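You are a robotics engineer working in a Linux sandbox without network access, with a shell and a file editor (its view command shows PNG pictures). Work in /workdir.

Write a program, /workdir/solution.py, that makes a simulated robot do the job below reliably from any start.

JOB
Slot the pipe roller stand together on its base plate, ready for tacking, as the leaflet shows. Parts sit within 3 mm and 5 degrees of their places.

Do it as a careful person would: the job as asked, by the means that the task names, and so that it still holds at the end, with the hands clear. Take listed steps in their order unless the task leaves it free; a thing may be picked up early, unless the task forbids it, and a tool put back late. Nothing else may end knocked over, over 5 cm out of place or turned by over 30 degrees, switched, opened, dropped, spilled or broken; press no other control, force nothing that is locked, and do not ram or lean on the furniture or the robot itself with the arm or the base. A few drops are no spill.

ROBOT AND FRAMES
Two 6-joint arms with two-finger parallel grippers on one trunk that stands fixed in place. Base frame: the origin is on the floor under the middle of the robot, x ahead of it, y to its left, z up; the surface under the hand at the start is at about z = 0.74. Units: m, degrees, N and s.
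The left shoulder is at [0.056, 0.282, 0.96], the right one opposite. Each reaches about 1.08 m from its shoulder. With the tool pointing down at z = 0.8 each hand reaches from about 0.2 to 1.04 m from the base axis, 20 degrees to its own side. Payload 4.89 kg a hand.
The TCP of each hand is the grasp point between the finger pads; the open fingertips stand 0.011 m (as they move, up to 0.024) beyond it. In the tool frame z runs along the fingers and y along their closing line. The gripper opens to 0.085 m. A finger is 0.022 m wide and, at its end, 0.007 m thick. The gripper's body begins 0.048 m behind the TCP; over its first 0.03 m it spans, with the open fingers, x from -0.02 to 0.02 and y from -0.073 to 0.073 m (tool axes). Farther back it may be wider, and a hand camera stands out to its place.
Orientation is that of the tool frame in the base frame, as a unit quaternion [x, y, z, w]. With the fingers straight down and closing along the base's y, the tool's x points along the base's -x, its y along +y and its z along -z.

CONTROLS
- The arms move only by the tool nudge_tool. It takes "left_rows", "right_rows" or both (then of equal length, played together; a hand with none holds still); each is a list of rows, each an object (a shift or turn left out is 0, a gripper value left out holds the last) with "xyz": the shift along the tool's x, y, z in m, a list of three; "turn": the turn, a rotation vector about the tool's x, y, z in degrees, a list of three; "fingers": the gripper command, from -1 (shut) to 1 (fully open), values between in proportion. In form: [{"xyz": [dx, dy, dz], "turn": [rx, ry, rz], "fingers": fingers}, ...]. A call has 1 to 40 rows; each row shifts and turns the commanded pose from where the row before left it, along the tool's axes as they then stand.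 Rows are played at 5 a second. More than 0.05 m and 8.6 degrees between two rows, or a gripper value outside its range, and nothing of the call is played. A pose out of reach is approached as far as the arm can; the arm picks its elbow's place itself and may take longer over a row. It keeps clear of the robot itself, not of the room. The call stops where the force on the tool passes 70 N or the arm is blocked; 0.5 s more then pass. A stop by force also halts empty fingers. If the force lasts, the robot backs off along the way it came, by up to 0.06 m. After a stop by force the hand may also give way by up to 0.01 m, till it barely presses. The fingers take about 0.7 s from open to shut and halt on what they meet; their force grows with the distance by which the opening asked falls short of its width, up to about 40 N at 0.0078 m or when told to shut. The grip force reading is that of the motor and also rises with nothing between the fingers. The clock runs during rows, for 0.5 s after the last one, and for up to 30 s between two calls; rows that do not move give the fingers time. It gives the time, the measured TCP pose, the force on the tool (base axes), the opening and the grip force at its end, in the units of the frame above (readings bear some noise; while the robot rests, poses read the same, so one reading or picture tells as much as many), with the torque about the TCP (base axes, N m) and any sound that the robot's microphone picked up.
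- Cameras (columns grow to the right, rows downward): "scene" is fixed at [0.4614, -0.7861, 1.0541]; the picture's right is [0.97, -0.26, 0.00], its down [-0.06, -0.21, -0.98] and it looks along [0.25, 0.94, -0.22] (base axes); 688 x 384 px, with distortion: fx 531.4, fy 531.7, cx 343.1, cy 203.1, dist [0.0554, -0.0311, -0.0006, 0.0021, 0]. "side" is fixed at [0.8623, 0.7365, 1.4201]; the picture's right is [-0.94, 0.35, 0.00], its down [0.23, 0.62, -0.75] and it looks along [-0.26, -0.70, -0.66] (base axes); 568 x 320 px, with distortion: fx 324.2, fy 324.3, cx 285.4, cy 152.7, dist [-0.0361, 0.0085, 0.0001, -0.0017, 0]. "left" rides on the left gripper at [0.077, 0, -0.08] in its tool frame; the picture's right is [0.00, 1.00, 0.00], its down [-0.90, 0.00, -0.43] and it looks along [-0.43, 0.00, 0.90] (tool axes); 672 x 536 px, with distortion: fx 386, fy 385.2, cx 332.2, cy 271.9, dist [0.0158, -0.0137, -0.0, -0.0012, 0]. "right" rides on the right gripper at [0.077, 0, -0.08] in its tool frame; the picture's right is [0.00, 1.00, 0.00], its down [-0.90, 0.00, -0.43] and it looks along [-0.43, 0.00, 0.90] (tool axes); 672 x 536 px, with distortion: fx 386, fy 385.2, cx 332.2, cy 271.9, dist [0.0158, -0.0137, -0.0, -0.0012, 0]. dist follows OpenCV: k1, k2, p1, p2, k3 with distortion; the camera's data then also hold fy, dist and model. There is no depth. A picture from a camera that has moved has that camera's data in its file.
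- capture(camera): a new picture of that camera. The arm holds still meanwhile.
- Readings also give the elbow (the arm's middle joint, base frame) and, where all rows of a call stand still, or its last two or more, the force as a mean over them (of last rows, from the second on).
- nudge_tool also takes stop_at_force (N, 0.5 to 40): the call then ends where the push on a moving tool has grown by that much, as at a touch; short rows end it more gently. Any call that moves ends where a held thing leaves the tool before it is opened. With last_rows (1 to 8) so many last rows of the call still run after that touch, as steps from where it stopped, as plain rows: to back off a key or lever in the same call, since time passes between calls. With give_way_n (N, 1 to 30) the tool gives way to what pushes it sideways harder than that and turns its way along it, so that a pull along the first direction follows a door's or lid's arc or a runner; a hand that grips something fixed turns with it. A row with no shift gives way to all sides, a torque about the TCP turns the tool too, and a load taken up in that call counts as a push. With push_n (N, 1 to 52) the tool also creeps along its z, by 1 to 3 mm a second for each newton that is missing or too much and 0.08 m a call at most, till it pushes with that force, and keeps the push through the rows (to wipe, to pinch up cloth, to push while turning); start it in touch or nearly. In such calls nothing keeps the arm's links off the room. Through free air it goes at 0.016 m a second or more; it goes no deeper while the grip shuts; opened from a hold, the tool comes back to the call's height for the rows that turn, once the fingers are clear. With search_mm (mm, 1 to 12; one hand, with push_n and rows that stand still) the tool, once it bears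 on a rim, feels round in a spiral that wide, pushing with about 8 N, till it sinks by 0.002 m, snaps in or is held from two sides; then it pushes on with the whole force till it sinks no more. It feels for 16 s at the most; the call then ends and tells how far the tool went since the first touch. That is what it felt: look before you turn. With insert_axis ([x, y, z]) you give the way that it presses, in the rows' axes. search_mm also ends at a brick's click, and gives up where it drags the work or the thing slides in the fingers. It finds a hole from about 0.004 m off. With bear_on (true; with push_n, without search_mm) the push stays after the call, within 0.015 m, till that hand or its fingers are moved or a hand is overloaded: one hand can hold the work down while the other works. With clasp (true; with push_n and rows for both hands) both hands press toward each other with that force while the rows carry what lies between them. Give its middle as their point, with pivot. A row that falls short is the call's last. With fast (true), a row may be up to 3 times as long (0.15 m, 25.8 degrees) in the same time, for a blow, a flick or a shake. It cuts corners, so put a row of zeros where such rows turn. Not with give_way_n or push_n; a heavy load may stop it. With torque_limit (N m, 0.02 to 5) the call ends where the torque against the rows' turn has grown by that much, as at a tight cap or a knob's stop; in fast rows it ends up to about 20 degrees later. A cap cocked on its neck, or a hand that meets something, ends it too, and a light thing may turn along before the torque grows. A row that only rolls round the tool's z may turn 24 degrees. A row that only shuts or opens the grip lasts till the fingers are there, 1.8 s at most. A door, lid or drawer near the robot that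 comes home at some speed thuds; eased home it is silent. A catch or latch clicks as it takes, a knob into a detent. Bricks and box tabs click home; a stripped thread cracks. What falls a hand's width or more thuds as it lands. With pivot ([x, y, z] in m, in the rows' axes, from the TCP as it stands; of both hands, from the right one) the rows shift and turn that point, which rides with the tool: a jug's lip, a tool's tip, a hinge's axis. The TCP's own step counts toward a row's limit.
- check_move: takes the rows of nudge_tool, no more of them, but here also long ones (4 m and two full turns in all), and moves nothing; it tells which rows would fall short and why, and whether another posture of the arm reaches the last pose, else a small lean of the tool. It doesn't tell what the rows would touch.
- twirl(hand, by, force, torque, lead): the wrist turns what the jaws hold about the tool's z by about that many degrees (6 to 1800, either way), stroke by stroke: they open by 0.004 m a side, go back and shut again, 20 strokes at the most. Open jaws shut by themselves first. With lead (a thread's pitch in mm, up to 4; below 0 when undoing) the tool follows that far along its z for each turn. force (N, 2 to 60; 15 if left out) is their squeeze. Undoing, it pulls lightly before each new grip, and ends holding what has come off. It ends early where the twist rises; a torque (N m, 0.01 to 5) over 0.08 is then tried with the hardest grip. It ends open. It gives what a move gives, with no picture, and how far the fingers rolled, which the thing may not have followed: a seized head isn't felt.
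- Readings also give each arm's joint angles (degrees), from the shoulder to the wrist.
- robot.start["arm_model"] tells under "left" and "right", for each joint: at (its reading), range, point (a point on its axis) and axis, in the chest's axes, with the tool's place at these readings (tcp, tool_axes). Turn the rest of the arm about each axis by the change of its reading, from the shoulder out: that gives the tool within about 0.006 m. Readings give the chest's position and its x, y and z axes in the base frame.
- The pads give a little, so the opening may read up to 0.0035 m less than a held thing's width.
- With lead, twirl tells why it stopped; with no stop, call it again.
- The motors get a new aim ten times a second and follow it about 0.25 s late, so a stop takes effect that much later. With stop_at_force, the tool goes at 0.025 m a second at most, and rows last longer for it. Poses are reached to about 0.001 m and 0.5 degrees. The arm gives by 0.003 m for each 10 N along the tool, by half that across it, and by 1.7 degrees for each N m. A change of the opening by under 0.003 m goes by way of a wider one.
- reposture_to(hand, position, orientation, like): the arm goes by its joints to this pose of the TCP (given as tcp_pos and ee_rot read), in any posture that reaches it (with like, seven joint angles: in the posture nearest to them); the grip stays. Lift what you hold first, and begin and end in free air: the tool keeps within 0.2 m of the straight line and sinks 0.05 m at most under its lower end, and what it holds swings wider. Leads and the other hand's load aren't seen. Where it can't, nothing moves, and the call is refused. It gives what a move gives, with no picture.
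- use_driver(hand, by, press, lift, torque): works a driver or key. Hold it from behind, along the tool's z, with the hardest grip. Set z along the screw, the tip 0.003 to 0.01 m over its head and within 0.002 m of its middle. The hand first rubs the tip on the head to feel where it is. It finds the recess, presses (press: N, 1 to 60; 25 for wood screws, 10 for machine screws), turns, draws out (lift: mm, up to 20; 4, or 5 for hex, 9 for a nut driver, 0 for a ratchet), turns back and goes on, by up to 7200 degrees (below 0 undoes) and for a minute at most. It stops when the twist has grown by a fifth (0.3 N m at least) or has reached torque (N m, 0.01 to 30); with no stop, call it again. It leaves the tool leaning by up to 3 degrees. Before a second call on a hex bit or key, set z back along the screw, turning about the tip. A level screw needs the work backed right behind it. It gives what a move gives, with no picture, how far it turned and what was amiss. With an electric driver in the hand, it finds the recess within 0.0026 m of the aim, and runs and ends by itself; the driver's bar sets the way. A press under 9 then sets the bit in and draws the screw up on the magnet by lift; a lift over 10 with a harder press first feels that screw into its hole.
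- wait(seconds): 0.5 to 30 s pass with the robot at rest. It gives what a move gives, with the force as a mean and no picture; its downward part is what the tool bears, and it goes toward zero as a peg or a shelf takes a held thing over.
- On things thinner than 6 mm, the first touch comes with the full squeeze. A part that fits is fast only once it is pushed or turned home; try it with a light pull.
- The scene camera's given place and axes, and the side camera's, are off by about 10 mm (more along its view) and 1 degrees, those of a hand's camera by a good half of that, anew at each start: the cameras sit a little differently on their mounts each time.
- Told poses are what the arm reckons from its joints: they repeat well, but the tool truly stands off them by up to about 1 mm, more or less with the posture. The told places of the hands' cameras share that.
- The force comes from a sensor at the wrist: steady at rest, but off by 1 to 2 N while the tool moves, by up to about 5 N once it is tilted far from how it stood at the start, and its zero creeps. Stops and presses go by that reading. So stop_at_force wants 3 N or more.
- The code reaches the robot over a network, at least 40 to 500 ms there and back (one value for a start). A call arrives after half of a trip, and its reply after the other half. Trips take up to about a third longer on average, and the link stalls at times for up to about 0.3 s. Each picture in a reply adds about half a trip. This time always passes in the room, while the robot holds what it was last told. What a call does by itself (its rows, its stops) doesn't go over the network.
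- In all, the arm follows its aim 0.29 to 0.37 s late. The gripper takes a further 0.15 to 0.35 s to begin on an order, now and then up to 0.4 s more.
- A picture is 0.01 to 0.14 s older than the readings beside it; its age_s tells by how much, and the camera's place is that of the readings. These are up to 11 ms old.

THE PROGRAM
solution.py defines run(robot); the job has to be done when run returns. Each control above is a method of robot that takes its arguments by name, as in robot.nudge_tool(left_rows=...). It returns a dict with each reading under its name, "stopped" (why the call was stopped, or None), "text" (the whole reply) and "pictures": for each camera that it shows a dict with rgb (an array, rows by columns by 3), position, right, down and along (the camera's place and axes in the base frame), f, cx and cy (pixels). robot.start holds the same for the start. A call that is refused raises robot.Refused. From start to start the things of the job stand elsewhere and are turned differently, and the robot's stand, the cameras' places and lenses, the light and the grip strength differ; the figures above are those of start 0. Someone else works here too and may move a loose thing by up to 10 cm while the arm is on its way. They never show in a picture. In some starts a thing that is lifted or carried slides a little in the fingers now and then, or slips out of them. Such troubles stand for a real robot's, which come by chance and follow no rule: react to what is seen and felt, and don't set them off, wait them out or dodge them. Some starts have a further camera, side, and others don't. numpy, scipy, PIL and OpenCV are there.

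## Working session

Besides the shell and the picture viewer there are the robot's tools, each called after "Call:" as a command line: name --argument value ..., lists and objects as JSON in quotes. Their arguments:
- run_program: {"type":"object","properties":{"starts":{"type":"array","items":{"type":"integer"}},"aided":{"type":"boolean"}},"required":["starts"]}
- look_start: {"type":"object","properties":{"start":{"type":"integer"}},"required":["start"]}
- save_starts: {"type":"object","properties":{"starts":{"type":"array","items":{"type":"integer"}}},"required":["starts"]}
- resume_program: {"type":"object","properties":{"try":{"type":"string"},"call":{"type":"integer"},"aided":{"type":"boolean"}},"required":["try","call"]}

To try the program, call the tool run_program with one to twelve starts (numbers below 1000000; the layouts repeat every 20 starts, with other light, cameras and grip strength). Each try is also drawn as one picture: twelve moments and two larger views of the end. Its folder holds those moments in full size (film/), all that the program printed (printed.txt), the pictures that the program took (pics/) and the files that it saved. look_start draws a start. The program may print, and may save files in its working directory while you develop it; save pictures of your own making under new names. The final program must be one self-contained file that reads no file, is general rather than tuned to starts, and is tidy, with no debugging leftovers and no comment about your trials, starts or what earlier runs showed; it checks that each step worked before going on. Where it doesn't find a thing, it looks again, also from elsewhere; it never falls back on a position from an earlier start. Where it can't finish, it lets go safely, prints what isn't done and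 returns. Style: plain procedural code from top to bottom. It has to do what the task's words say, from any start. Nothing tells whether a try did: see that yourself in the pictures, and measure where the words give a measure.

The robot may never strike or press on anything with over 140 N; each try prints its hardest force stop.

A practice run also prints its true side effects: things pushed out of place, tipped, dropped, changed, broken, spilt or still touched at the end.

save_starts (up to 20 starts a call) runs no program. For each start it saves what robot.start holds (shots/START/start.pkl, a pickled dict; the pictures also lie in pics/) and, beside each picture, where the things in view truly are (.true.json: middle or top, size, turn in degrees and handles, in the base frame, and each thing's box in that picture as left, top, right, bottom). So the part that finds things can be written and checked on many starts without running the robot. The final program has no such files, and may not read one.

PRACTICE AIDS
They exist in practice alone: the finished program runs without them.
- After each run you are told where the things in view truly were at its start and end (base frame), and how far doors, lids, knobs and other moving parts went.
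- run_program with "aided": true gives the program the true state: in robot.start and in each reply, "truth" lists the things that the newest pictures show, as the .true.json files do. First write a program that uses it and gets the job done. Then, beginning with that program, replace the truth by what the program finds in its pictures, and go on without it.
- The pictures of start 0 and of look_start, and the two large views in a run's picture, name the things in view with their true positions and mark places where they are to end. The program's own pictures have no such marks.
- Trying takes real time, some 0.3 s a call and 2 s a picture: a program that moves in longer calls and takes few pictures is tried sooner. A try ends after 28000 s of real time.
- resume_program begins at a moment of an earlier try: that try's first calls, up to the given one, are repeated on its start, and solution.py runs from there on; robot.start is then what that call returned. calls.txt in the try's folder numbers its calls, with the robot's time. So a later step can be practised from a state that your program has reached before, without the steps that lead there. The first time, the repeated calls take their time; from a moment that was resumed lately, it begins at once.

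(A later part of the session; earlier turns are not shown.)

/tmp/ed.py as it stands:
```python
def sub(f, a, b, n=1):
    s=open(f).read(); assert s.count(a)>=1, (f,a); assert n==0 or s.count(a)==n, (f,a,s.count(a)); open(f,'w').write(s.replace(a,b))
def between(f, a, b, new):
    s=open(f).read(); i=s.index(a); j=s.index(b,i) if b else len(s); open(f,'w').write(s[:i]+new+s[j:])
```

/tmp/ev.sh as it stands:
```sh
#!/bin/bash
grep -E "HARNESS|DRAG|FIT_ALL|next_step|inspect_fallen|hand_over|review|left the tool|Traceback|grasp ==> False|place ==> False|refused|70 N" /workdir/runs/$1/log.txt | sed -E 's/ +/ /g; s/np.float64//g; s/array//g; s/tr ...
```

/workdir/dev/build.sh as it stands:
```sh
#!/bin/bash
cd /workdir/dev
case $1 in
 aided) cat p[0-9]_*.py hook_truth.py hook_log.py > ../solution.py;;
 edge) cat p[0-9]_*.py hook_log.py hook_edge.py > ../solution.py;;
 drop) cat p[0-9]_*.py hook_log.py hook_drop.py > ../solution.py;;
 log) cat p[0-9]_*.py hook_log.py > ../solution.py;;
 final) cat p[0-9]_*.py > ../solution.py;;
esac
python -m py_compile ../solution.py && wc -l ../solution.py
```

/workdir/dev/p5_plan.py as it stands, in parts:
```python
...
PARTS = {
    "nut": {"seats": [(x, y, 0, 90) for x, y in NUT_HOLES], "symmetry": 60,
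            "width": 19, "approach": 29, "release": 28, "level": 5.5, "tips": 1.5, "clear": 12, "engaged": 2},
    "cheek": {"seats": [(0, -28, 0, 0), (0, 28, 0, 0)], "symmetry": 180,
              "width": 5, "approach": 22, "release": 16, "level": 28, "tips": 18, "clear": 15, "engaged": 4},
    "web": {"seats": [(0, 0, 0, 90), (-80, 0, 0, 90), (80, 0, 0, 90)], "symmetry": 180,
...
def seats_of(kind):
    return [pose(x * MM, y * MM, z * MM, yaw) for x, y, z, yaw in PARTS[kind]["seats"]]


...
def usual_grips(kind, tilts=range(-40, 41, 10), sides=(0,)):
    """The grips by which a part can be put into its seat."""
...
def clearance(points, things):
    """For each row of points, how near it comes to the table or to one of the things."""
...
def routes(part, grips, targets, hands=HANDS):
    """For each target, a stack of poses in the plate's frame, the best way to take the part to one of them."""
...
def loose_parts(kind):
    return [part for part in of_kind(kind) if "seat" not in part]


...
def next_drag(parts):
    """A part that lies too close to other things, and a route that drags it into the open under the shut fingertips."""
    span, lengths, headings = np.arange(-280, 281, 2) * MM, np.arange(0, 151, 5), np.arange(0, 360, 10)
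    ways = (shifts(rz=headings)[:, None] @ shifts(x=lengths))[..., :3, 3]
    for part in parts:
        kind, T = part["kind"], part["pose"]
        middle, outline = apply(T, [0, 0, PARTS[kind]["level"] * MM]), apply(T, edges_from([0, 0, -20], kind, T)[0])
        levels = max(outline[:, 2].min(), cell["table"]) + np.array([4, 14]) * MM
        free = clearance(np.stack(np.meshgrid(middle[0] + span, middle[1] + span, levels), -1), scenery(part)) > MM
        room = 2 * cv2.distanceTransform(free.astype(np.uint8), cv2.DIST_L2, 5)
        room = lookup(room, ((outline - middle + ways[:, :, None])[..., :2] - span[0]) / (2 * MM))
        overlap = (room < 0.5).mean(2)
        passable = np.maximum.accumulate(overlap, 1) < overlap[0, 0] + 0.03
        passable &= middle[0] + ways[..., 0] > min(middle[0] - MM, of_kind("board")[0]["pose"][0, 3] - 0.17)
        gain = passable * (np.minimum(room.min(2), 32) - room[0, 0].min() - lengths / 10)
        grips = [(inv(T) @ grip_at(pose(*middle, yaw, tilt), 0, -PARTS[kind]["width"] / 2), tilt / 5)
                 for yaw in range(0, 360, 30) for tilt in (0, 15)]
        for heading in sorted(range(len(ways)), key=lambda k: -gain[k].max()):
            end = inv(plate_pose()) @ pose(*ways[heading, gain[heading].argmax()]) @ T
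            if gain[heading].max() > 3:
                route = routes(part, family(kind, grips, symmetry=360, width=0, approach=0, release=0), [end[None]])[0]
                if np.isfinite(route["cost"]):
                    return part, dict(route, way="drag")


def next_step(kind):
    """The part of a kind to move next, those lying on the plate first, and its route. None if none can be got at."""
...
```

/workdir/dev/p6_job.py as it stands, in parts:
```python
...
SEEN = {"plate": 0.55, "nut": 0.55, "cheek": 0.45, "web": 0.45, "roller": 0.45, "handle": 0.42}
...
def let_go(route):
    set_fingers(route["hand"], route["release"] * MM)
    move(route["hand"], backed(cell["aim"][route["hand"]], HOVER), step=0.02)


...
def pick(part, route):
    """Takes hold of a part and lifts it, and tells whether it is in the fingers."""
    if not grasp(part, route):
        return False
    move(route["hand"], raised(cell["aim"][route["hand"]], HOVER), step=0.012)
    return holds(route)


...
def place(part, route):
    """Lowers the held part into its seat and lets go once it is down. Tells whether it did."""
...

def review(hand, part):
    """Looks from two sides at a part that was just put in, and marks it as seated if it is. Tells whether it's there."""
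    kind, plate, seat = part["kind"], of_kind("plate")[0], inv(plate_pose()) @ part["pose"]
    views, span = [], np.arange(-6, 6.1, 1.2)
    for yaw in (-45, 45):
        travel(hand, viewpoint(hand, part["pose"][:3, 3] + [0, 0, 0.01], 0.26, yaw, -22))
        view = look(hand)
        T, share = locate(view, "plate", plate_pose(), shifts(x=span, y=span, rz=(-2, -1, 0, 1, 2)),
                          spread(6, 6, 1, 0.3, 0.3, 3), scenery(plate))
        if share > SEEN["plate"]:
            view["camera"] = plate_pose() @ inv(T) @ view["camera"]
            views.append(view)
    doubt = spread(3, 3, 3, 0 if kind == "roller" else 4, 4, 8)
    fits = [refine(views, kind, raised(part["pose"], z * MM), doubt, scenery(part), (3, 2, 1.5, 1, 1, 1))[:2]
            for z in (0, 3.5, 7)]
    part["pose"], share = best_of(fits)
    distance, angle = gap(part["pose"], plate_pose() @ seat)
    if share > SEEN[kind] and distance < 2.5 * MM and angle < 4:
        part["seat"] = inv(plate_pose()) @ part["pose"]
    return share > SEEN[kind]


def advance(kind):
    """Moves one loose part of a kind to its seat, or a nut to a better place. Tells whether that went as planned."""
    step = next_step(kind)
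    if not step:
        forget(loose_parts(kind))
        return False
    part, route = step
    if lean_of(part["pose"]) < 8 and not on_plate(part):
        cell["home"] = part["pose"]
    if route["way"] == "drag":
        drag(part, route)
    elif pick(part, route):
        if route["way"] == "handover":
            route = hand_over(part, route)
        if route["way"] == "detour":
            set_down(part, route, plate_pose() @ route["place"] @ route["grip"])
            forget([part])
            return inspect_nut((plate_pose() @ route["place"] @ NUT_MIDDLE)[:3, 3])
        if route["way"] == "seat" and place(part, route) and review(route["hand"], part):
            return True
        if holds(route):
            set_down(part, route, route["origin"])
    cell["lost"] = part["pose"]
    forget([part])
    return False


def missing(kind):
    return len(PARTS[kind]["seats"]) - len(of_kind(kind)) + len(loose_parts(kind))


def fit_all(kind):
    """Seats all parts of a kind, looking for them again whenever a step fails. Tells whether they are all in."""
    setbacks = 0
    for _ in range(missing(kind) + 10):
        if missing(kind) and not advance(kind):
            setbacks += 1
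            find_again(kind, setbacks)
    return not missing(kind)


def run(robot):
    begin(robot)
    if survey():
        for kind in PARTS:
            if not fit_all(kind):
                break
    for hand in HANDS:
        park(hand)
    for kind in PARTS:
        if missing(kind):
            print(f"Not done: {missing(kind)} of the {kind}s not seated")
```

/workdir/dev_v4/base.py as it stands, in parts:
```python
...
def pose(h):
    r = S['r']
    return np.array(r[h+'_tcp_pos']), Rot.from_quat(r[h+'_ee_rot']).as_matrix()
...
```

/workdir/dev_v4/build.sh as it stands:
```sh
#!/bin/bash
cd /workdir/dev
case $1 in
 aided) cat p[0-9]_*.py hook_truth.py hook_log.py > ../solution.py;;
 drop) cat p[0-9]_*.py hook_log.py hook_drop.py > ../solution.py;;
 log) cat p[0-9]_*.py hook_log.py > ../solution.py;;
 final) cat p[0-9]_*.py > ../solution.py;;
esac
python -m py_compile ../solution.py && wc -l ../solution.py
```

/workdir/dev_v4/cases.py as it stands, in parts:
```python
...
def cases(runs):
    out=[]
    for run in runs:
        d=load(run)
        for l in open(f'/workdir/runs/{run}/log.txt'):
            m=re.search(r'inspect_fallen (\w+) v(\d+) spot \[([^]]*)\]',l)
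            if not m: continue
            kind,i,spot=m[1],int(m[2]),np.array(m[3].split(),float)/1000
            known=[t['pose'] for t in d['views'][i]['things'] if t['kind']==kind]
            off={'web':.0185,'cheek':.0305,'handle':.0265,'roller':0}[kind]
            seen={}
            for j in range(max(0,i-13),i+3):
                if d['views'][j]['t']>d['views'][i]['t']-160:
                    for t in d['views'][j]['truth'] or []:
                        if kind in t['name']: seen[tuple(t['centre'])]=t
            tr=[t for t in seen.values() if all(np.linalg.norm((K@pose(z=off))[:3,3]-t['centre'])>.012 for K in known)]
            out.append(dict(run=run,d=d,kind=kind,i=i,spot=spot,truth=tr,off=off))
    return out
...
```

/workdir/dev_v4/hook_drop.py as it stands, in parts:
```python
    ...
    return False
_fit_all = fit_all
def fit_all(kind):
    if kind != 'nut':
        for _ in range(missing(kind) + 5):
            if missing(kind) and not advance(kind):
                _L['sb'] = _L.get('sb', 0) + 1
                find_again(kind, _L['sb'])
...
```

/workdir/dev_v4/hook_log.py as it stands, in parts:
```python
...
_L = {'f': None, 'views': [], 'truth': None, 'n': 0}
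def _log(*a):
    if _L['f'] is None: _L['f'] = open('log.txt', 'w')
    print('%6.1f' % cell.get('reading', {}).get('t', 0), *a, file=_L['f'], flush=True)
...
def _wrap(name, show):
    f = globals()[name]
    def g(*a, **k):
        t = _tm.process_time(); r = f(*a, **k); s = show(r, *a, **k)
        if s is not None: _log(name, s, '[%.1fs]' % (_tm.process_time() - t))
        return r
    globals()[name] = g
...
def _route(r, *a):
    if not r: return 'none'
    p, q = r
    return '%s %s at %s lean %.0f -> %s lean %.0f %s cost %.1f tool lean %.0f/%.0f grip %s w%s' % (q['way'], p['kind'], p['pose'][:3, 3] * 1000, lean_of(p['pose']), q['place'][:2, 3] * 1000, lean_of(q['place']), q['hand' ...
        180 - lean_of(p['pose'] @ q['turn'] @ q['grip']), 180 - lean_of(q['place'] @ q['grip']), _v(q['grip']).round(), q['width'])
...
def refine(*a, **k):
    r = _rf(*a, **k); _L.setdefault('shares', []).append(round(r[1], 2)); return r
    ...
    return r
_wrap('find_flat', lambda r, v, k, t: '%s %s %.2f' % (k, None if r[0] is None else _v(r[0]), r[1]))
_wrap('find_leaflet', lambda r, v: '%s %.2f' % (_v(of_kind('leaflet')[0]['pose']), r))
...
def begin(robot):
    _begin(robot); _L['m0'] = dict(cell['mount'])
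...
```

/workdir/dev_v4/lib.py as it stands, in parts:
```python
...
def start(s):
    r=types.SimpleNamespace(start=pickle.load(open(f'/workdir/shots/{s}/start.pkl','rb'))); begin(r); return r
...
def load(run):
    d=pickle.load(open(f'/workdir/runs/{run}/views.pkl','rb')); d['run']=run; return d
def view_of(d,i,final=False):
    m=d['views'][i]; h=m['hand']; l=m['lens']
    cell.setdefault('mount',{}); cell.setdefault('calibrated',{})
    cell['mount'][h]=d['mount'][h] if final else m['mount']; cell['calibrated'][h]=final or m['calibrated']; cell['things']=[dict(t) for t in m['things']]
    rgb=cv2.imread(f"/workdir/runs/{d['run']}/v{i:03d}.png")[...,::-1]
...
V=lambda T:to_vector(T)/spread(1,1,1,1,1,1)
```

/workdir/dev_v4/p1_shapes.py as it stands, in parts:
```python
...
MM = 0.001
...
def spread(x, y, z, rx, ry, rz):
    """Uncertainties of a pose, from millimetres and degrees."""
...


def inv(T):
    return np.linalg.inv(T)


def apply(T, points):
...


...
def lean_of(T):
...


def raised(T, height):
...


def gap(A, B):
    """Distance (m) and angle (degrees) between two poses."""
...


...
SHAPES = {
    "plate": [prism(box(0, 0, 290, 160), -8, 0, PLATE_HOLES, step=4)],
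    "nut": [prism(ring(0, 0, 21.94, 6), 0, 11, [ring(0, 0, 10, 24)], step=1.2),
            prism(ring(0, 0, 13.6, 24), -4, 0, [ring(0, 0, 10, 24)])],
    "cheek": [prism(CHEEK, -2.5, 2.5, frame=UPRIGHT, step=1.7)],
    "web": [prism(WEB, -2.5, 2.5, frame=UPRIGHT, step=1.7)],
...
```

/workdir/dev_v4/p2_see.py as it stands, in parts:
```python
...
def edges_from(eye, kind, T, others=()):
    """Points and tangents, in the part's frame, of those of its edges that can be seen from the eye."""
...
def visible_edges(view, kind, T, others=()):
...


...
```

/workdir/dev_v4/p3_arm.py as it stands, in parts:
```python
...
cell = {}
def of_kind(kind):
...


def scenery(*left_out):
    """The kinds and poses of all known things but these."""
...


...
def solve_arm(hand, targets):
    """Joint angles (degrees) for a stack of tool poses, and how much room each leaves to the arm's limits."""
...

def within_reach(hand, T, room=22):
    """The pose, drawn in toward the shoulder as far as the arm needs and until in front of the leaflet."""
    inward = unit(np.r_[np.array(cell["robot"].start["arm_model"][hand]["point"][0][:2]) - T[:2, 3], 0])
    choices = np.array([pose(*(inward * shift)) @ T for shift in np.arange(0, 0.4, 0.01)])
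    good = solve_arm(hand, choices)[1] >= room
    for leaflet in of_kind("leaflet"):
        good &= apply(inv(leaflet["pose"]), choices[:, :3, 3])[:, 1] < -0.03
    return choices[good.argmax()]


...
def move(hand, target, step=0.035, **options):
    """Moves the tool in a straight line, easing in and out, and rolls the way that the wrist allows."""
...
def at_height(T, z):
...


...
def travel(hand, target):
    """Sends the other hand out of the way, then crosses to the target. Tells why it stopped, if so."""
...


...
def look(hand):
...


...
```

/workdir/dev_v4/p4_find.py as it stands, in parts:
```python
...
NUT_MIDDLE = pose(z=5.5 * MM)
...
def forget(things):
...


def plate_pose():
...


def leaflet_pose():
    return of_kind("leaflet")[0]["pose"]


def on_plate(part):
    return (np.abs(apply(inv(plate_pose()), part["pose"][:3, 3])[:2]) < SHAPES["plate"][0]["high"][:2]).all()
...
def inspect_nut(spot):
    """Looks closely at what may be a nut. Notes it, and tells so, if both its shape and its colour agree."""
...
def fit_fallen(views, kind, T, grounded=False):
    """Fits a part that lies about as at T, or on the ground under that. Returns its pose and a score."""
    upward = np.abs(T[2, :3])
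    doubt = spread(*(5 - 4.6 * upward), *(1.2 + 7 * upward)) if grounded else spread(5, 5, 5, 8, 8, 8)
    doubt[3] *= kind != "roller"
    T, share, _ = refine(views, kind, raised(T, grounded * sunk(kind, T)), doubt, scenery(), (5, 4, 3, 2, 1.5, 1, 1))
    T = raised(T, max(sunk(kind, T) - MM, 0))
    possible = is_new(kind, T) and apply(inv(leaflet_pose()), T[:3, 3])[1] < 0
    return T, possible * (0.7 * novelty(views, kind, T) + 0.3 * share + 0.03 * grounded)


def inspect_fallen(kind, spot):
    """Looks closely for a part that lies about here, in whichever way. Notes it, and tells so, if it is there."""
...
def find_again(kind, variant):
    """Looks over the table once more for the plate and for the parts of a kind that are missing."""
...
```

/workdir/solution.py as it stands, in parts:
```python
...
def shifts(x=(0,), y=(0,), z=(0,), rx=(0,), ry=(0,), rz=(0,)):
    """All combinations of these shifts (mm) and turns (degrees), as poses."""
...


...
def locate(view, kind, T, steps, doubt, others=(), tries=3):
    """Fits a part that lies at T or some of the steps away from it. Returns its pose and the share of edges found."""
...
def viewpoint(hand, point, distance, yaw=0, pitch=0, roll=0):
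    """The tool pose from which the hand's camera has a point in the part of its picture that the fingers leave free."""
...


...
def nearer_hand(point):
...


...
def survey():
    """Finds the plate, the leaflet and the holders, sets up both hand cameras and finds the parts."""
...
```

```bash
cd /workdir/dev; cat > /tmp/e1.py <<'E'
import sys; sys.path.insert(0,'/tmp')
from ed import *
f='p3_arm.py'
sub(f,'''def within_reach(hand, T, room=22):''','''def behind_leaflet(points, margin=0.0):
    """Which points lie behind the leaflet's foot, or within a margin of that."""
    behind = np.zeros(np.shape(points)[:-1], bool)
    for leaflet in of_kind("leaflet"):
        local = apply(inv(leaflet["pose"]), points)
        behind |= (local[..., 1] > -margin) & (np.abs(local[..., 0]) < 0.21 + 6 * margin)
    return behind


def within_reach(hand, T, room=22):''')
sub(f,'''    good = solve_arm(hand, choices)[1] >= room
    for leaflet in of_kind("leaflet"):
        good &= apply(inv(leaflet["pose"]), choices[:, :3, 3])[:, 1] < -0.03
''','''    good = (solve_arm(hand, choices)[1] >= room) & ~behind_leaflet(choices[:, :3, 3], 0.03)
''')
f='p4_find.py'
sub(f,'apply(inv(leaflet_pose()), T[:3, 3])[1] < 0','not behind_leaflet(T[:3, 3])')
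sub(f,'''def leaflet_pose():
    return of_kind("leaflet")[0]["pose"]


''','')
f='p5_plan.py'
sub(f,'''    """A part that lies too close to other things, and a route that drags it into the open under the shut fingertips."""''',
'''    """A part that lies hemmed in or far out, and a route that drags it into the open under the shut fingertips."""''')
sub(f,'''        overlap = (room < 0.5).mean(2)
        passable = np.maximum.accumulate(overlap, 1) < overlap[0, 0] + 0.03
        passable &= middle[0] + ways[..., 0] > min(middle[0] - MM, of_kind("board")[0]["pose"][0, 3] - 0.17)
        gain = passable * (np.minimum(room.min(2), 32) - room[0, 0].min() - lengths / 10)
''','''        overlap, ahead = (room < 0.5).mean(2), middle[0] + ways[..., 0]
        passable = np.maximum.accumulate(overlap, 1) < overlap[0, 0] + 0.03
        passable &= ahead > min(middle[0] - MM, of_kind("board")[0]["pose"][0, 3] - 0.17)
        worth = np.minimum(room.min(2), 32) - lengths / 10 - 0.4 * np.maximum(ahead - 0.82, 0) / MM
        gain = passable * (worth - worth[0, 0])
''')
f='p6_job.py'
sub(f,'''def advance(kind):
    """Moves one loose part of a kind to its seat, or a nut to a better place. Tells whether that went as planned."""
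    step = next_step(kind)
    if not step:
        forget(loose_parts(kind))
        return False
    part, route = step
''','''def advance(part, route):
    """Moves a loose part to its seat or to a better place. Tells whether it is then known where the part is."""
''')
between(f,'''    setbacks = 0
''','''    return not missing(kind)''','''    searches = in_vain = 0
    for _ in range(missing(kind) + 12):
        if not missing(kind) or in_vain > 3:
            break
        step = next_step(kind)
        in_vain = 0 if step else in_vain + 1
        if not step:
            forget(loose_parts(kind))
        if not (step and advance(*step)):
            searches += 1
            find_again(kind, searches)
''')
f='hook_drop.py'
between(f,"_fit_all = fit_all",None,'''_fit_all = fit_all
def fit_all(kind):
    if kind != 'nut':
        _fit_all(kind); _log('FIT_ALL', kind, 'missing', missing(kind))
    return True
''')
E
python /tmp/e1.py; grep -n "leaflet_pose" *.py
cat > hook_edge.py <<'E'

# ================= practice harness: lays nuts on their sides against edges, to exercise the recovery
_pick = pick
def _lay(part):
    rng = _L.setdefault('rng', np.random.default_rng(int(abs(cell['mount']['left'][0, 3]) * 1e9)))
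    g = usual_grips('nut', (-40, 40))
    for _ in range(4000):
        T = pose(rng.uniform(.55, .88), rng.uniform(-.42, .3), cell['table'] + .0105, rng.uniform(0, 360), 90) @ inv(NUT_MIDDLE)
        P = apply(T, np.vstack([x['points'] for x in SHAPES['nut']])); P = P[P[:, 2] > cell['table'] + .005]
        if not .0005 < clearance(P[None], scenery(part))[0] < .0045: continue
        r = routes(part, g, [(inv(plate_pose()) @ raised(T, .008))[None]])[0]
        if np.isfinite(r['cost']): break
    else: return False
    r['way'] = 'detour'
    if not pick(part, r): return False
    goal = plate_pose() @ r['place'] @ r['grip']
    travel(r['hand'], raised(goal, .07)); move(r['hand'], goal, step=.01); let_go(r)
    _log('HARNESS lays nut at', T[:3, 3] * 1000); forget([part])
    return inspect_nut((T @ NUT_MIDDLE)[:3, 3])
_drag = drag
def drag(part, route):
    a = part['pose'] @ NUT_MIDDLE; _drag(part, route)
    look(route['hand']); _log('DRAG', a[:3, 3] * 1000, '->', (part['pose'] @ NUT_MIDDLE)[:3, 3] * 1000, 'truth', [(t['centre'], t['yaw'], t['tilt']) for t in _L['truth'] or [] if part['kind'] in t['name'] and np.linalg.norm(t['centre'][:2] - a[:2, 3]) < .17])
_fit_all = fit_all
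def fit_all(kind):
    if kind != 'nut': return True
    for k in range(3):
        c = [p for p in loose_parts('nut') if lean_of(p['pose']) < 8 and p['pose'][0, 3] < .9]
        if c and _lay(c[-1]):
            s = next_drag(of_kind('nut')[-1:]); _log('HARNESS forces', _route(s))
            if s: advance(*s); find_again('nut', k)
        else: find_again('nut', k)
    _fit_all(kind); _log('FIT_ALL', kind, 'missing', missing(kind))
    return True
E
cat > /tmp/te.py <<'E'
import sys; sys.path.insert(0,'/workdir/dev')
from lib import *
start(19)
d=load('015_start319')
for i in (125,137,149):
  v=view_of(d,i); p=loose_parts('cheek')[0]
  for _ in range(3):
    s=next_step('cheek'); print(p['pose'][:3,3]*1000, s and s[1]['way'])
    if not s or s[1]['way']!='drag': break
    p['pose']=plate_pose()@s[1]['place']
start(13); d=load('015_start313'); views=[view_of(d,i) for i in (50,51,52)]
import lib; lib.look_around=lambda *a: views
print(inspect_fallen('cheek',np.array([.796,.53])),V(cell['things'][-1]['pose']))
E
python /tmp/te.py; ./build.sh edge
```

```text
[921.38 -37.83 741.67] drag
[847.52 -24.81 741.67] handover
[974.7  -26.12 741.69] drag
[844.7  -26.12 741.69] handover
1628 ../solution.py
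Traceback (most recent call last):
  File "/tmp/te.py", line 6, in <module>
    v=view_of(d,i); p=loose_parts('cheek')[0]
                      ~~~~~~~~~~~~~~~~~~~~^^^
IndexError: list index out of range
```

```bash
cd /workdir/dev; sed -i 's/for i in (125,137,149)/for i in ()/' /tmp/te.py; python /tmp/te.py
```

```text
True [813.25 518.32 741.63  47.94 -94.84 -95.17]
```

Call:
run_program --starts '[300,303,108,316]' --aided true

```text
start 300: the program ran to its end; ended at 1151 s after 472 calls; force stops 0; side effects: none; picture: runs/016_start300/film.png
truly, at the start (base frame, m): slotted base plate middle [0.669, 0.126, 0.744], turned 17.0 degrees; cross web middle [0.626, 0.35, 0.775], turned -90.0 degrees; cross web middle [0.668, 0.35, 0.775], turned -90.0 degrees; cross web middle [0.71, 0.35, 0.775], turned -90.0 degrees; notched side cheek middle [0.752, 0.35, 0.787], turned -90.0 degrees; notched side cheek middle [0.794, 0.35, 0.787], turned -90.0 degrees; orange roller middle [0.77, -0.199, 0.777], turned -90.0 degrees; loop handle middle [0.655, -0.175, 0.779], turned -90.0 degrees; orange roller middle [0.77, -0.309, 0.777], turned -90.0 degrees; loop handle middle [0.655, -0.23, 0.779], turned -90.0 degrees; coppered weld nut middle [0.757, -0.073, 0.747], turned -86.0 degrees; coppered weld nut middle [0.674, -0.023, 0.747], turned -108.0 degrees; coppered weld nut middle [0.584, -0.056, 0.747], turned 146.0 degrees; coppered weld nut middle [0.551, -0.16, 0.747], turned -69.0 degrees
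truly, at the end (base frame, m): slotted base plate middle [0.669, 0.126, 0.744], turned 17.0 degrees; cross web middle [0.626, 0.35, 0.775], turned -90.0 degrees; cross web middle [0.668, 0.35, 0.775], turned -90.0 degrees; cross web middle [0.71, 0.35, 0.775], turned -90.0 degrees; notched side cheek middle [0.752, 0.35, 0.787], turned -90.0 degrees; notched side cheek middle [0.794, 0.35, 0.787], turned -90.0 degrees; orange roller middle [0.77, -0.199, 0.777], turned -90.0 degrees; loop handle middle [0.655, -0.175, 0.779], turned -90.0 degrees; orange roller middle [0.77, -0.309, 0.777], turned -90.0 degrees; loop handle middle [0.655, -0.23, 0.779], turned -90.0 degrees; coppered weld nut middle [0.768, 0.219, 0.751], turned -102.0 degrees; coppered weld nut middle [0.535, 0.146, 0.751], turned -43.0 degrees; coppered weld nut middle [0.571, 0.033, 0.751], turned 138.0 degrees; coppered weld nut middle [0.804, 0.106, 0.751], turned 18.0 degrees
Not done: 2 of the cheeks not seated
Not done: 3 of the webs not seated
Not done: 2 of the rollers not seated
Not done: 2 of the handles not seated
t=1151 real=1404 views=114

start 303: the program ran to its end; ended at 622 s after 223 calls; force stops 0; side effects: none; picture: runs/016_start303/film.png
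truly, at the start (base frame, m): slotted base plate middle [0.701, 0.067, 0.744], turned -98.0 degrees; cross web middle [0.676, 0.35, 0.775], turned -90.0 degrees; cross web middle [0.718, 0.35, 0.775], turned -90.0 degrees; cross web middle [0.76, 0.35, 0.775], turned -90.0 degrees; notched side cheek middle [0.802, 0.35, 0.787], turned -90.0 degrees; notched side cheek middle [0.844, 0.35, 0.787], turned -90.0 degrees; orange roller middle [0.82, -0.199, 0.777], turned -90.0 degrees; loop handle middle [0.705, -0.175, 0.779], turned -90.0 degrees; orange roller middle [0.82, -0.309, 0.777], turned -90.0 degrees; loop handle middle [0.705, -0.23, 0.779], turned -90.0 degrees; coppered weld nut middle [0.556, -0.269, 0.747], turned 131.0 degrees; coppered weld nut middle [0.812, -0.446, 0.747], turned 138.0 degrees; coppered weld nut middle [0.83, -0.128, 0.747], turned -31.0 degrees; coppered weld nut middle [0.898, -0.281, 0.747], turned -153.0 degrees
truly, at the end (base frame, m): slotted base plate middle [0.701, 0.067, 0.744], turned -98.0 degrees; cross web middle [0.676, 0.35, 0.775], turned -90.0 degrees; cross web middle [0.718, 0.35, 0.775], turned -90.0 degrees; cross web middle [0.76, 0.35, 0.775], turned -90.0 degrees; notched side cheek middle [0.802, 0.35, 0.787], turned -90.0 degrees; notched side cheek middle [0.844, 0.35, 0.787], turned -90.0 degrees; orange roller middle [0.82, -0.199, 0.777], turned -90.0 degrees; loop handle middle [0.705, -0.175, 0.779], turned -90.0 degrees; orange roller middle [0.82, -0.309, 0.777], turned -90.0 degrees; loop handle middle [0.705, -0.23, 0.779], turned -90.0 degrees; coppered weld nut middle [0.661, 0.195, 0.751], turned 141.0 degrees; coppered weld nut middle [0.625, -0.046, 0.751], turned 142.0 degrees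; coppered weld nut middle [0.778, 0.178, 0.751], turned 22.0 degrees; coppered weld nut middle [0.742, -0.063, 0.751], turned -158.0 degrees
Not done: 2 of the cheeks not seated
Not done: 3 of the webs not seated
Not done: 2 of the rollers not seated
Not done: 2 of the handles not seated
t=622 real=822 views=70

start 108: the program ran to its end; ended at 1214 s after 445 calls; force stops 0; side effects: none; picture: runs/016_start108/film.png
truly, at the start (base frame, m): slotted base plate middle [0.669, 0.178, 0.744], turned -179.0 degrees; cross web middle [0.626, 0.45, 0.775], turned -90.0 degrees; cross web middle [0.668, 0.45, 0.775], turned -90.0 degrees; cross web middle [0.71, 0.45, 0.775], turned -90.0 degrees; notched side cheek middle [0.752, 0.45, 0.787], turned -90.0 degrees; notched side cheek middle [0.794, 0.45, 0.787], turned -90.0 degrees; orange roller middle [0.77, -0.099, 0.777], turned -90.0 degrees; loop handle middle [0.655, -0.075, 0.779], turned -90.0 degrees; orange roller middle [0.77, -0.209, 0.777], turned -90.0 degrees; loop handle middle [0.655, -0.13, 0.779], turned -90.0 degrees; coppered weld nut middle [0.905, -0.1, 0.747], turned -92.0 degrees; coppered weld nut middle [0.759, -0.293, 0.747], turned 98.0 degrees; coppered weld nut middle [0.744, 0.045, 0.747], turned -154.0 degrees; coppered weld nut middle [0.652, 0.046, 0.747], turned 48.0 degrees; roller stand leaflet middle [0.953, 0.155, 0.873], turned -92.0 degrees
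truly, at the end (base frame, m): slotted base plate middle [0.668, 0.179, 0.744], turned -179.0 degrees; cross web middle [0.626, 0.45, 0.775], turned -90.0 degrees; cross web middle [0.668, 0.45, 0.775], turned -90.0 degrees; cross web middle [0.71, 0.45, 0.775], turned -90.0 degrees; notched side cheek middle [0.752, 0.45, 0.787], turned -90.0 degrees; notched side cheek middle [0.794, 0.45, 0.787], turned -90.0 degrees; orange roller middle [0.77, -0.099, 0.777], turned -90.0 degrees; loop handle middle [0.655, -0.075, 0.779], turned -90.0 degrees; orange roller middle [0.77, -0.209, 0.777], turned -90.0 degrees; loop handle middle [0.655, -0.13, 0.779], turned -90.0 degrees; coppered weld nut middle [0.547, 0.118, 0.751], turned -179.0 degrees; coppered weld nut middle [0.79, 0.122, 0.751], turned 1.0 degrees; coppered weld nut middle [0.789, 0.24, 0.751], turned -120.0 degrees; coppered weld nut middle [0.544, 0.236, 0.751], turned 61.0 degrees
Not done: 2 of the cheeks not seated
Not done: 3 of the webs not seated
Not done: 2 of the rollers not seated
Not done: 2 of the handles not seated
t=1214 real=1480 views=108

start 316: the program ran to its end; ended at 1185 s after 458 calls; force stops 0; side effects: none; picture: runs/016_start316/film.png
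truly, at the start (base frame, m): slotted base plate middle [0.608, 0.021, 0.744], turned -109.0 degrees; cross web middle [0.576, 0.3, 0.775], turned -90.0 degrees; cross web middle [0.618, 0.3, 0.775], turned -90.0 degrees; cross web middle [0.66, 0.3, 0.775], turned -90.0 degrees; notched side cheek middle [0.702, 0.3, 0.787], turned -90.0 degrees; notched side cheek middle [0.744, 0.3, 0.787], turned -90.0 degrees; orange roller middle [0.72, -0.249, 0.777], turned -90.0 degrees; loop handle middle [0.605, -0.225, 0.779], turned -90.0 degrees; orange roller middle [0.72, -0.359, 0.777], turned -90.0 degrees; loop handle middle [0.605, -0.28, 0.779], turned -90.0 degrees; coppered weld nut middle [0.528, -0.025, 0.755], turned -39.0 degrees; coppered weld nut middle [0.651, -0.486, 0.747], turned -132.0 degrees; coppered weld nut middle [0.52, -0.466, 0.747], turned -84.0 degrees; coppered weld nut middle [0.494, -0.22, 0.747], turned 150.0 degrees; roller stand leaflet middle [0.961, 0.042, 0.873], turned -94.0 degrees
truly, at the end (base frame, m): slotted base plate middle [0.608, 0.021, 0.744], turned -109.0 degrees; cross web middle [0.576, 0.3, 0.775], turned -90.0 degrees; cross web middle [0.618, 0.3, 0.775], turned -90.0 degrees; cross web middle [0.66, 0.3, 0.775], turned -90.0 degrees; notched side cheek middle [0.702, 0.3, 0.787], turned -90.0 degrees; notched side cheek middle [0.744, 0.3, 0.787], turned -90.0 degrees; orange roller middle [0.72, -0.249, 0.777], turned -90.0 degrees; loop handle middle [0.605, -0.225, 0.779], turned -90.0 degrees; orange roller middle [0.72, -0.359, 0.777], turned -90.0 degrees; loop handle middle [0.605, -0.28, 0.779], turned -90.0 degrees; coppered weld nut middle [0.623, -0.113, 0.751], turned -49.0 degrees; coppered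 weld nut middle [0.592, 0.156, 0.751], turned -49.0 degrees; coppered weld nut middle [0.512, -0.075, 0.751], turned 11.0 degrees; coppered weld nut middle [0.704, 0.117, 0.751], turned -169.0 degrees
Not done: 2 of the cheeks not seated
Not done: 3 of the webs not seated
Not done: 2 of the rollers not seated
Not done: 2 of the handles not seated
t=1185 real=1398 views=109
```

```bash
cd /workdir; for s in 300 303 108 316; do echo "== $s"; /tmp/ev.sh 016_start$s 100 | grep -v review; done; grep -h "DRAG" runs/016_*/log.txt | sed -E 's/ +/ /g' | cut -c1-180
```

```text
== 300
 252 HARNESS lays nut at [ 749 -375 750 ]
 265 HARNESS forces drag nut at [ 753 -371 749] lean 93 right cost 15 tool lean 0/0
 287 DRAG [ 757 -375 749] -> [ 751 -410 749] 
 372 HARNESS lays nut at [563 -44 750 ]
 386 HARNESS forces drag nut at [561 -47 749] lean 88 left cost 14 tool lean 0/0
 415 DRAG [565 -50 750] -> [540 -93 749] 
 499 HARNESS lays nut at [716 49 750 ]
 523 HARNESS forces drag nut at [722 52 749] lean 90 left cost 14 tool lean 0/0
 545 DRAG [723 46 749 ] -> [723 11 749] 
 653 seat nut at [584 -56 744. ] lean 0 left cost 1 tool lean 0/0
 706 detour nut at [ 749 -405 749] lean 90 right cost 5 tool lean 36/54
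 783 seat nut at [668 126 751] lean 0 left cost 1 tool lean 0/0
 832 detour nut at [537. -90 749] lean 88 left cost 5 tool lean 25/48
 897 seat nut at [666 124 751] lean 0 left cost 1 tool lean 0/0
 946 none
1007 detour nut at [723 17 749] lean 90 right cost 5 tool lean 36/54
1095 seat nut at [669 125 752. ] lean 0 left cost 1 tool lean 0/0
1145 FIT_ALL nut missing 0
== 303
 380 seat nut at [ 897 -279 744. ] lean 0 right cost 1 tool lean 0/0
 439 seat nut at [ 811 -445 744. ] lean 0 right cost 1 tool lean 0/0
 495 seat nut at [ 554 -268 744. ] lean 0 left cost 1 tool lean 0/0
 559 seat nut at [ 829 -126 744. ] lean 0 left cost 7 tool lean 30/30
 614 FIT_ALL nut missing 0
== 108
 283 HARNESS lays nut at [ 743 -305 750 ]
 308 HARNESS forces drag nut at [ 743 -309 749] lean 91 right cost 14 tool lean 0/0
 332 DRAG [ 737 -310 749] -> [ 707 -310 749] 
 442 HARNESS lays nut at [ 778 -273 750 ]
 459 HARNESS forces drag nut at [ 775 -285 748] lean 89 right cost 14 tool lean 0/0
 482 DRAG [ 774 -280 748] -> [ 766 -303 748] 
 567 #219 left {} p [644 145. 911] F [1, 1, 0] w 0 stopped in row 13 (left hand): the held thing lef
 580 HARNESS lays nut at [670 268 750 ]
 647 seat nut at [ 905 -100 744. ] lean 0 right cost 2 tool lean 10/10
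 703 detour nut at [ 765 -297 748] lean 90 right cost 6 tool lean 54/36
 793 seat nut at [667 176 751] lean 0 left cost 1 tool lean 0/0
 844 detour nut at [ 714 -310 749] lean 91 right cost 5 tool lean 37/54
 938 seat nut at [669 176 752 ] lean 0 left cost 1 tool lean 0/0
 991 none
1060 detour nut at [697 -3 748] lean 90 right cost 7 tool lean 27/48
1139 seat nut at [664 175 752. ] lean 0 right cost 1 tool lean 0/0
1205 FIT_ALL nut missing 0
== 316
 276 #110 right {} p [ 584 -367 909] F [0, -0, -0] w 0 stopped in row 12 (right hand): the held thin
 295 HARNESS lays nut at [853 -15 750 ]
 415 HARNESS lays nut at [ 658 -106 750 ]
 433 HARNESS forces drag nut at [ 663 -103 749] lean 89 left cost 14 tool lean 0/0
 463 DRAG [ 667 -107 749] -> [ 697 -107 749] 
 570 HARNESS lays nut at [654 206 750 ]
 594 HARNESS forces drag nut at [647 206 749] lean 90 left cost 15 tool lean 0/0
 619 DRAG [646 201 749] -> [712 177 749] 
 668 seat nut at [528 -24 752] lean 0 left cost 1 tool lean 0/0
 722 detour nut at [ 496 -444 750] lean 179 right cost 24 tool lean 17/52
 795 detour nut at [602 12 758] lean 89 left cost 5 tool lean 35/54
 876 seat nut at [607 20 752] lean 0 left cost 1 tool lean 0/0
 929 detour nut at [ 692 -103 749] lean 90 right cost 6 tool lean 54/36
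1009 seat nut at [609 21 752] lean 0 left cost 1 tool lean 0/0
1061 detour nut at [712 182 748] lean 90 left cost 7 tool lean 36/54
1127 seat nut at [606 20 751] lean 0 left cost 1 tool lean 0/0
1179 FIT_ALL nut missing 0
 332.6 DRAG [ 737.54 -310.2 749.49] -> [ 707.78 -310.36 749.63] truth [([0.759, -0.293, 0.747], 98.0, 0), ([0.711, -0.311, 0.749], 6.0, 90)]
 482.7 DRAG [ 774.49 -280.1 748.77] -> [ 766.06 -303.94 748.67] truth [([0.766, -0.302, 0.749], 8.0, 90), ([0.711, -0.311, 0.749], 6.0, 90)]
 287.3 DRAG [ 757.08 -375.94 749.59] -> [ 751.23 -410.68 749.82] truth [([0.752, -0.409, 0.749], -143.0, 90)]
 415.5 DRAG [565.81 -50.77 750.04] -> [540.28 -93.9 749.76] truth [([0.54, -0.092, 0.749], -123.0, 90), ([0.588, -0.058, 0.747], 148.0, 0)]
 545.7 DRAG [723.04 46.94 749.7 ] -> [723.2 11.8 749.74] truth [([0.724, 0.014, 0.749], -175.0, 90)]
 463.8 DRAG [ 667.32 -107.1 749.48] -> [ 697.53 -107.06 749.55] truth [([0.528, -0.025, 0.755], -39.0, 0), ([0.695, -0.106, 0.749], -129.0, 90)]
 619.8 DRAG [646.3 201.28 749.84] -> [712.19 177.28 749.76] truth [([0.711, 0.179, 0.749], 82.0, 90)]
```

```bash
cd /workdir; cat > dev/t_still.py <<'E'
from lib import *
import sys,re
start(0); res=[]
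for run in sys.argv[1:]:
    d=load(run); L=open(f'/workdir/runs/{run}/log.txt').read().split('\n'); last=[]
    for l in L:
        m=re.search(r'locate v(\d+) plate',l)
        if m: last.append(int(m.group(1)))
        if 'review ==> True' in l:
            views=[]
            for i in last[-2:]:
                v=view_of(d,i); f=[x for x in d['views'][i]['fits'] if x[0]=='plate'][-1]
                v['camera']=plate_pose()@inv(f[2])@v['camera']; views.append(v)
            for kind in PARTS:
                for seat in seats_of(kind):
                    T=plate_pose()@seat; near=[p for p in of_kind(kind) if gap(at_height(pose(*p['pose'][:3,3]),0),at_height(pose(*T[:3,3]),0))[0]<.01]
                    if near and 'seat' not in near[0]: continue
                    if near: T=near[0]['pose']
                    oth=scenery(*near)
                    n=sum(len(visible_edges(v,kind,T,oth)[0]) for v in views)/sum(len(edges_from(v['camera'][:3,3],kind,T)[0]) for v in views)
                    s=refine(views,kind,T,spread(1,1,1,1,1,2),oth,(2,1.5,1,1))[1]
                    res.append((kind,bool(near),n,s))
pickle.dump(res,open('/tmp/still_%s.pkl'%sys.argv[1],'wb'))
E
cd dev; (OMP_NUM_THREADS=1 python t_still.py 014_start114 014_start139 014_start300 014_start302 014_start303 013_start200 013_start201 013_start202 > /tmp/s1.txt 2>&1 &); OMP_NUM_THREADS=1 python t_still.py 014_start304 014_start313 014_start316 014_start318 014_start319 013_start203 013_start204 013_start205 013_start206; sleep 5; cat /tmp/s1.txt; python - <<'E'
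import pickle,glob,numpy as np
r=sum((pickle.load(open(f,'rb')) for f in glob.glob('/tmp/still_*.pkl')),[])
np.set_printoptions(precision=2,suppress=True)
for k in ('nut','cheek','web','roller','handle'):
  for there in (True,False):
    for lo in (.3,.6):
      s=[x[3] for x in r if x[0]==k and x[1]==there and x[2]>lo]
      if s: print(k,there,lo,len(s),np.percentile(s,[0,1,5,50,95,100]))
E
```

```text
nut True 0.3 360 [0.72 0.77 0.79 0.86 0.93 0.96]
nut True 0.6 179 [0.72 0.77 0.78 0.85 0.9  0.93]
nut False 0.3 219 [0.04 0.05 0.08 0.21 0.31 0.43]
nut False 0.6 105 [0.04 0.05 0.06 0.2  0.29 0.33]
cheek True 0.3 194 [0.31 0.32 0.57 0.82 0.88 0.93]
cheek True 0.6 84 [0.31 0.31 0.35 0.81 0.87 0.88]
cheek False 0.3 103 [0.04 0.05 0.06 0.11 0.18 0.27]
cheek False 0.6 37 [0.05 0.05 0.06 0.11 0.17 0.17]
web True 0.3 158 [0.78 0.81 0.85 0.92 0.96 0.97]
web True 0.6 19 [0.86 0.86 0.87 0.92 0.95 0.96]
web False 0.3 263 [0.02 0.05 0.06 0.15 0.27 0.41]
web False 0.6 110 [0.04 0.05 0.06 0.14 0.24 0.37]
roller True 0.3 52 [0.47 0.54 0.62 0.76 0.84 0.9 ]
roller True 0.6 36 [0.61 0.62 0.66 0.76 0.83 0.86]
roller False 0.3 259 [0.04 0.05 0.07 0.18 0.28 0.43]
roller False 0.6 217 [0.04 0.05 0.07 0.18 0.28 0.38]
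handle False 0.3 272 [0.03 0.04 0.06 0.15 0.28 0.46]
handle False 0.6 204 [0.03 0.04 0.06 0.13 0.23 0.3 ]
```

```bash
cd /workdir/dev; sed -i 's/s=refine(views,kind,T,spread(1,1,1,1,1,2),oth,(2,1.5,1,1))\[1\]/U,s,_=refine(views,kind,T,spread(2,2,1,3,2,3),oth)\n                    if near and n>.3 and s<.6: print(run,last[-2:],kind,round(n,2),round(s,2),V(inv(T)@U),V(inv(seat)@near[0]["seat"]))/' t_still.py; (OMP_NUM_THREADS=1 python t_still.py 014_start114 014_start139 014_start300 014_start302 014_start303 013_start200 013_start201 013_start202 > /tmp/s1.txt 2>&1 &); OMP_NUM_THREADS=1 python t_still.py 014_start304 014_start313 014_start316 014_start318 014_start319 013_start203 013_start204 013_start205 013_start206; sleep 5; cat /tmp/s1.txt; python - <<'E'
import pickle,glob,numpy as np
r=sum((pickle.load(open(f,'rb')) for f in glob.glob('/tmp/still_*.pkl')),[])
np.set_printoptions(precision=2,suppress=True)
for k in ('nut','cheek','web','roller','handle'):
  for there in (True,False):
      s=[x[3] for x in r if x[0]==k and x[1]==there and x[2]>.3]
      if s: print(k,there,len(s),np.percentile(s,[0,1,5,50,95,100]))
E
```

```text
014_start313 [175, 176] roller 0.31 0.57 [ 0.77  0.93 -0.46 -0.01  0.09 -1.32] [   0.34   -0.14    0.66    0.44    0.   -179.4 ]
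013_start205 [131, 132] cheek 0.68 0.36 [ 0.05 -0.75  0.67 -0.63  0.06  0.05] [ 0.15  0.12  0.26  0.22 -0.03  0.01]
013_start205 [198, 199] cheek 0.67 0.38 [-0.11 -0.66  0.5   0.36  0.06 -0.5 ] [ 0.15  0.12  0.26  0.22 -0.03  0.01]
013_start205 [380, 381] cheek 0.67 0.48 [ 0.15 -0.74  0.44  0.83  0.14  0.4 ] [ 0.15  0.12  0.26  0.22 -0.03  0.01]
013_start206 [181, 182] cheek 0.68 0.41 [ 0.13 -0.68  1.   -0.04  0.08  0.22] [-0.02  0.02  0.02  0.22  0.01 -0.24]
013_start206 [188, 189] cheek 0.77 0.39 [ 0.69 -0.55  0.55 -0.52 -0.25  0.13] [-0.02  0.02  0.02  0.22  0.01 -0.24]
013_start206 [197, 198] cheek 0.77 0.38 [-0.46 -1.31  0.01  0.3   0.16 -0.46] [-0.02  0.02  0.02  0.22  0.01 -0.24]
013_start206 [206, 207] cheek 0.77 0.37 [-0.49 -1.31 -0.23  0.36  0.51 -0.4 ] [-0.02  0.02  0.02  0.22  0.01 -0.24]
013_start206 [215, 216] cheek 0.77 0.38 [-0.32  0.27  0.32  1.77 -0.17 -0.36] [-0.02  0.02  0.02  0.22  0.01 -0.24]
013_start206 [222, 223] cheek 0.77 0.39 [-0.63 -1.43  0.07  0.33  0.83 -0.29] [-0.02  0.02  0.02  0.22  0.01 -0.24]
013_start206 [351, 352] cheek 0.6 0.43 [ 0.16 -0.5   0.14  0.65  0.8   0.29] [-0.02  0.02  0.02  0.22  0.01 -0.24]
nut True 360 [0.71 0.76 0.79 0.86 0.92 0.96]
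nut False 219 [0.05 0.06 0.13 0.24 0.34 0.43]
cheek True 194 [0.36 0.38 0.59 0.82 0.88 0.92]
cheek False 103 [0.05 0.06 0.07 0.12 0.19 0.29]
web True 158 [0.81 0.82 0.85 0.93 0.96 0.97]
web False 263 [0.03 0.05 0.08 0.19 0.3  0.4 ]
roller True 52 [0.57 0.59 0.63 0.76 0.84 0.89]
roller False 259 [0.05 0.06 0.08 0.2  0.31 0.47]
handle False 272 [0.05 0.07 0.09 0.17 0.29 0.48]
```

```bash
cd /workdir/dev; cat > /tmp/e1.py <<'E'
import sys; sys.path.insert(0,'/tmp')
from ed import *
f='p6_job.py'
between(f,'def review(hand, part):','''    doubt = spread(3, 3, 3, 0 if''','''def look_at_work(hand, point):
    """Pictures of a point on the plate from two sides, each with its camera set true to the plate."""
    views, span = [], np.arange(-6, 6.1, 1.2)
    for yaw in (-45, 45):
        travel(hand, viewpoint(hand, point + [0, 0, 0.01], 0.26, yaw, -22))
        view = look(hand)
        T, share = locate(view, "plate", plate_pose(), shifts(x=span, y=span, rz=(-2, -1, 0, 1, 2)),
                          spread(6, 6, 1, 0.3, 0.3, 3), scenery(*of_kind("plate")))
        if share > SEEN["plate"]:
            view["camera"] = plate_pose() @ inv(T) @ view["camera"]
            views.append(view)
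    return views


def review(hand, part):
    """Looks at a part that was just put in, and marks it as seated if it is. Tells whether it is there at all."""
    kind, seat, views = part["kind"], part["pose"], look_at_work(hand, part["pose"][:3, 3])
''')
sub(f,'gap(part["pose"], plate_pose() @ seat)','gap(part["pose"], seat)')
sub(f,'''def run(robot):
    begin(robot)
    if survey():
        for kind in PARTS:
            if not fit_all(kind):
                break
''','''def all_in_place():
    """Looks over the whole stand and forgets the parts that have plainly left their seats. Tells whether none has."""
    ends = sorted(apply(plate_pose(), [[-0.07, 0, 0], [0.07, 0, 0]]), key=lambda end: end[1])
    views, gone = [view for end in ends for view in look_at_work(nearer_hand(end), end)], []
    for part in cell["things"]:
        kind, T, others = part["kind"], part["pose"], scenery(part)
        shown = [view for view in views if "seat" in part and len(visible_edges(view, kind, T, others)[0])
                 > 0.3 * len(edges_from(view["camera"][:3, 3], kind, T)[0])]
        if shown and refine(shown, kind, T, spread(2, 2, 1, 3, 2, 3), others)[1] < 0.35:
            gone.append(part)
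    forget(gone)
    return not gone


def run(robot):
    begin(robot)
    for _ in range(3 if survey() else 0):
        if not all(fit_all(kind) for kind in PARTS) or all_in_place():
            break
''')
f='p5_plan.py'
sub(f,'''        middle, outline = apply(T, [0, 0, PARTS[kind]["level"] * MM]), apply(T, edges_from([0, 0, -20], kind, T)[0])
''','''        middle = apply(T, [0, 0, PARTS[kind]["level"] * MM])
        outline = apply(T, edges_from([0, 0, -20], kind, T)[0][::3])
''')
f='hook_log.py'
sub(f,"_wrap('find_flat'","""_aip = all_in_place
def all_in_place():
    r = _aip(); _log('all_in_place ==>', r, _L['shares'][-13:]); return r
_wrap('find_flat'""")
E
python /tmp/e1.py; sed -i 's/HARNESS|DRAG/HARNESS|all_in_place|DRAG/' /tmp/ev.sh; ./build.sh log; awk 'length>120{print FILENAME": "FNR}' p[0-9]*.py; python -m pyflakes ../solution.py 2>&1 | head -5; sed -n '/^def review/,/^def advance/p' p6_job.py
```

```text
1616 ../solution.py
p5_plan.py: 35
python3.13: No module named pyflakes
def review(hand, part):
    """Looks at a part that was just put in, and marks it as seated if it is. Tells whether it is there at all."""
    kind, seat, views = part["kind"], part["pose"], look_at_work(hand, part["pose"][:3, 3])
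    doubt = spread(3, 3, 3, 0 if kind == "roller" else 4, 4, 8)
    fits = [refine(views, kind, raised(part["pose"], z * MM), doubt, scenery(part), (3, 2, 1.5, 1, 1, 1))[:2]
            for z in (0, 3.5, 7)]
    part["pose"], share = best_of(fits)
    distance, angle = gap(part["pose"], seat)
    if share > SEEN[kind] and distance < 2.5 * MM and angle < 4:
        part["seat"] = inv(plate_pose()) @ part["pose"]
    return share > SEEN[kind]


def advance(part, route):
```

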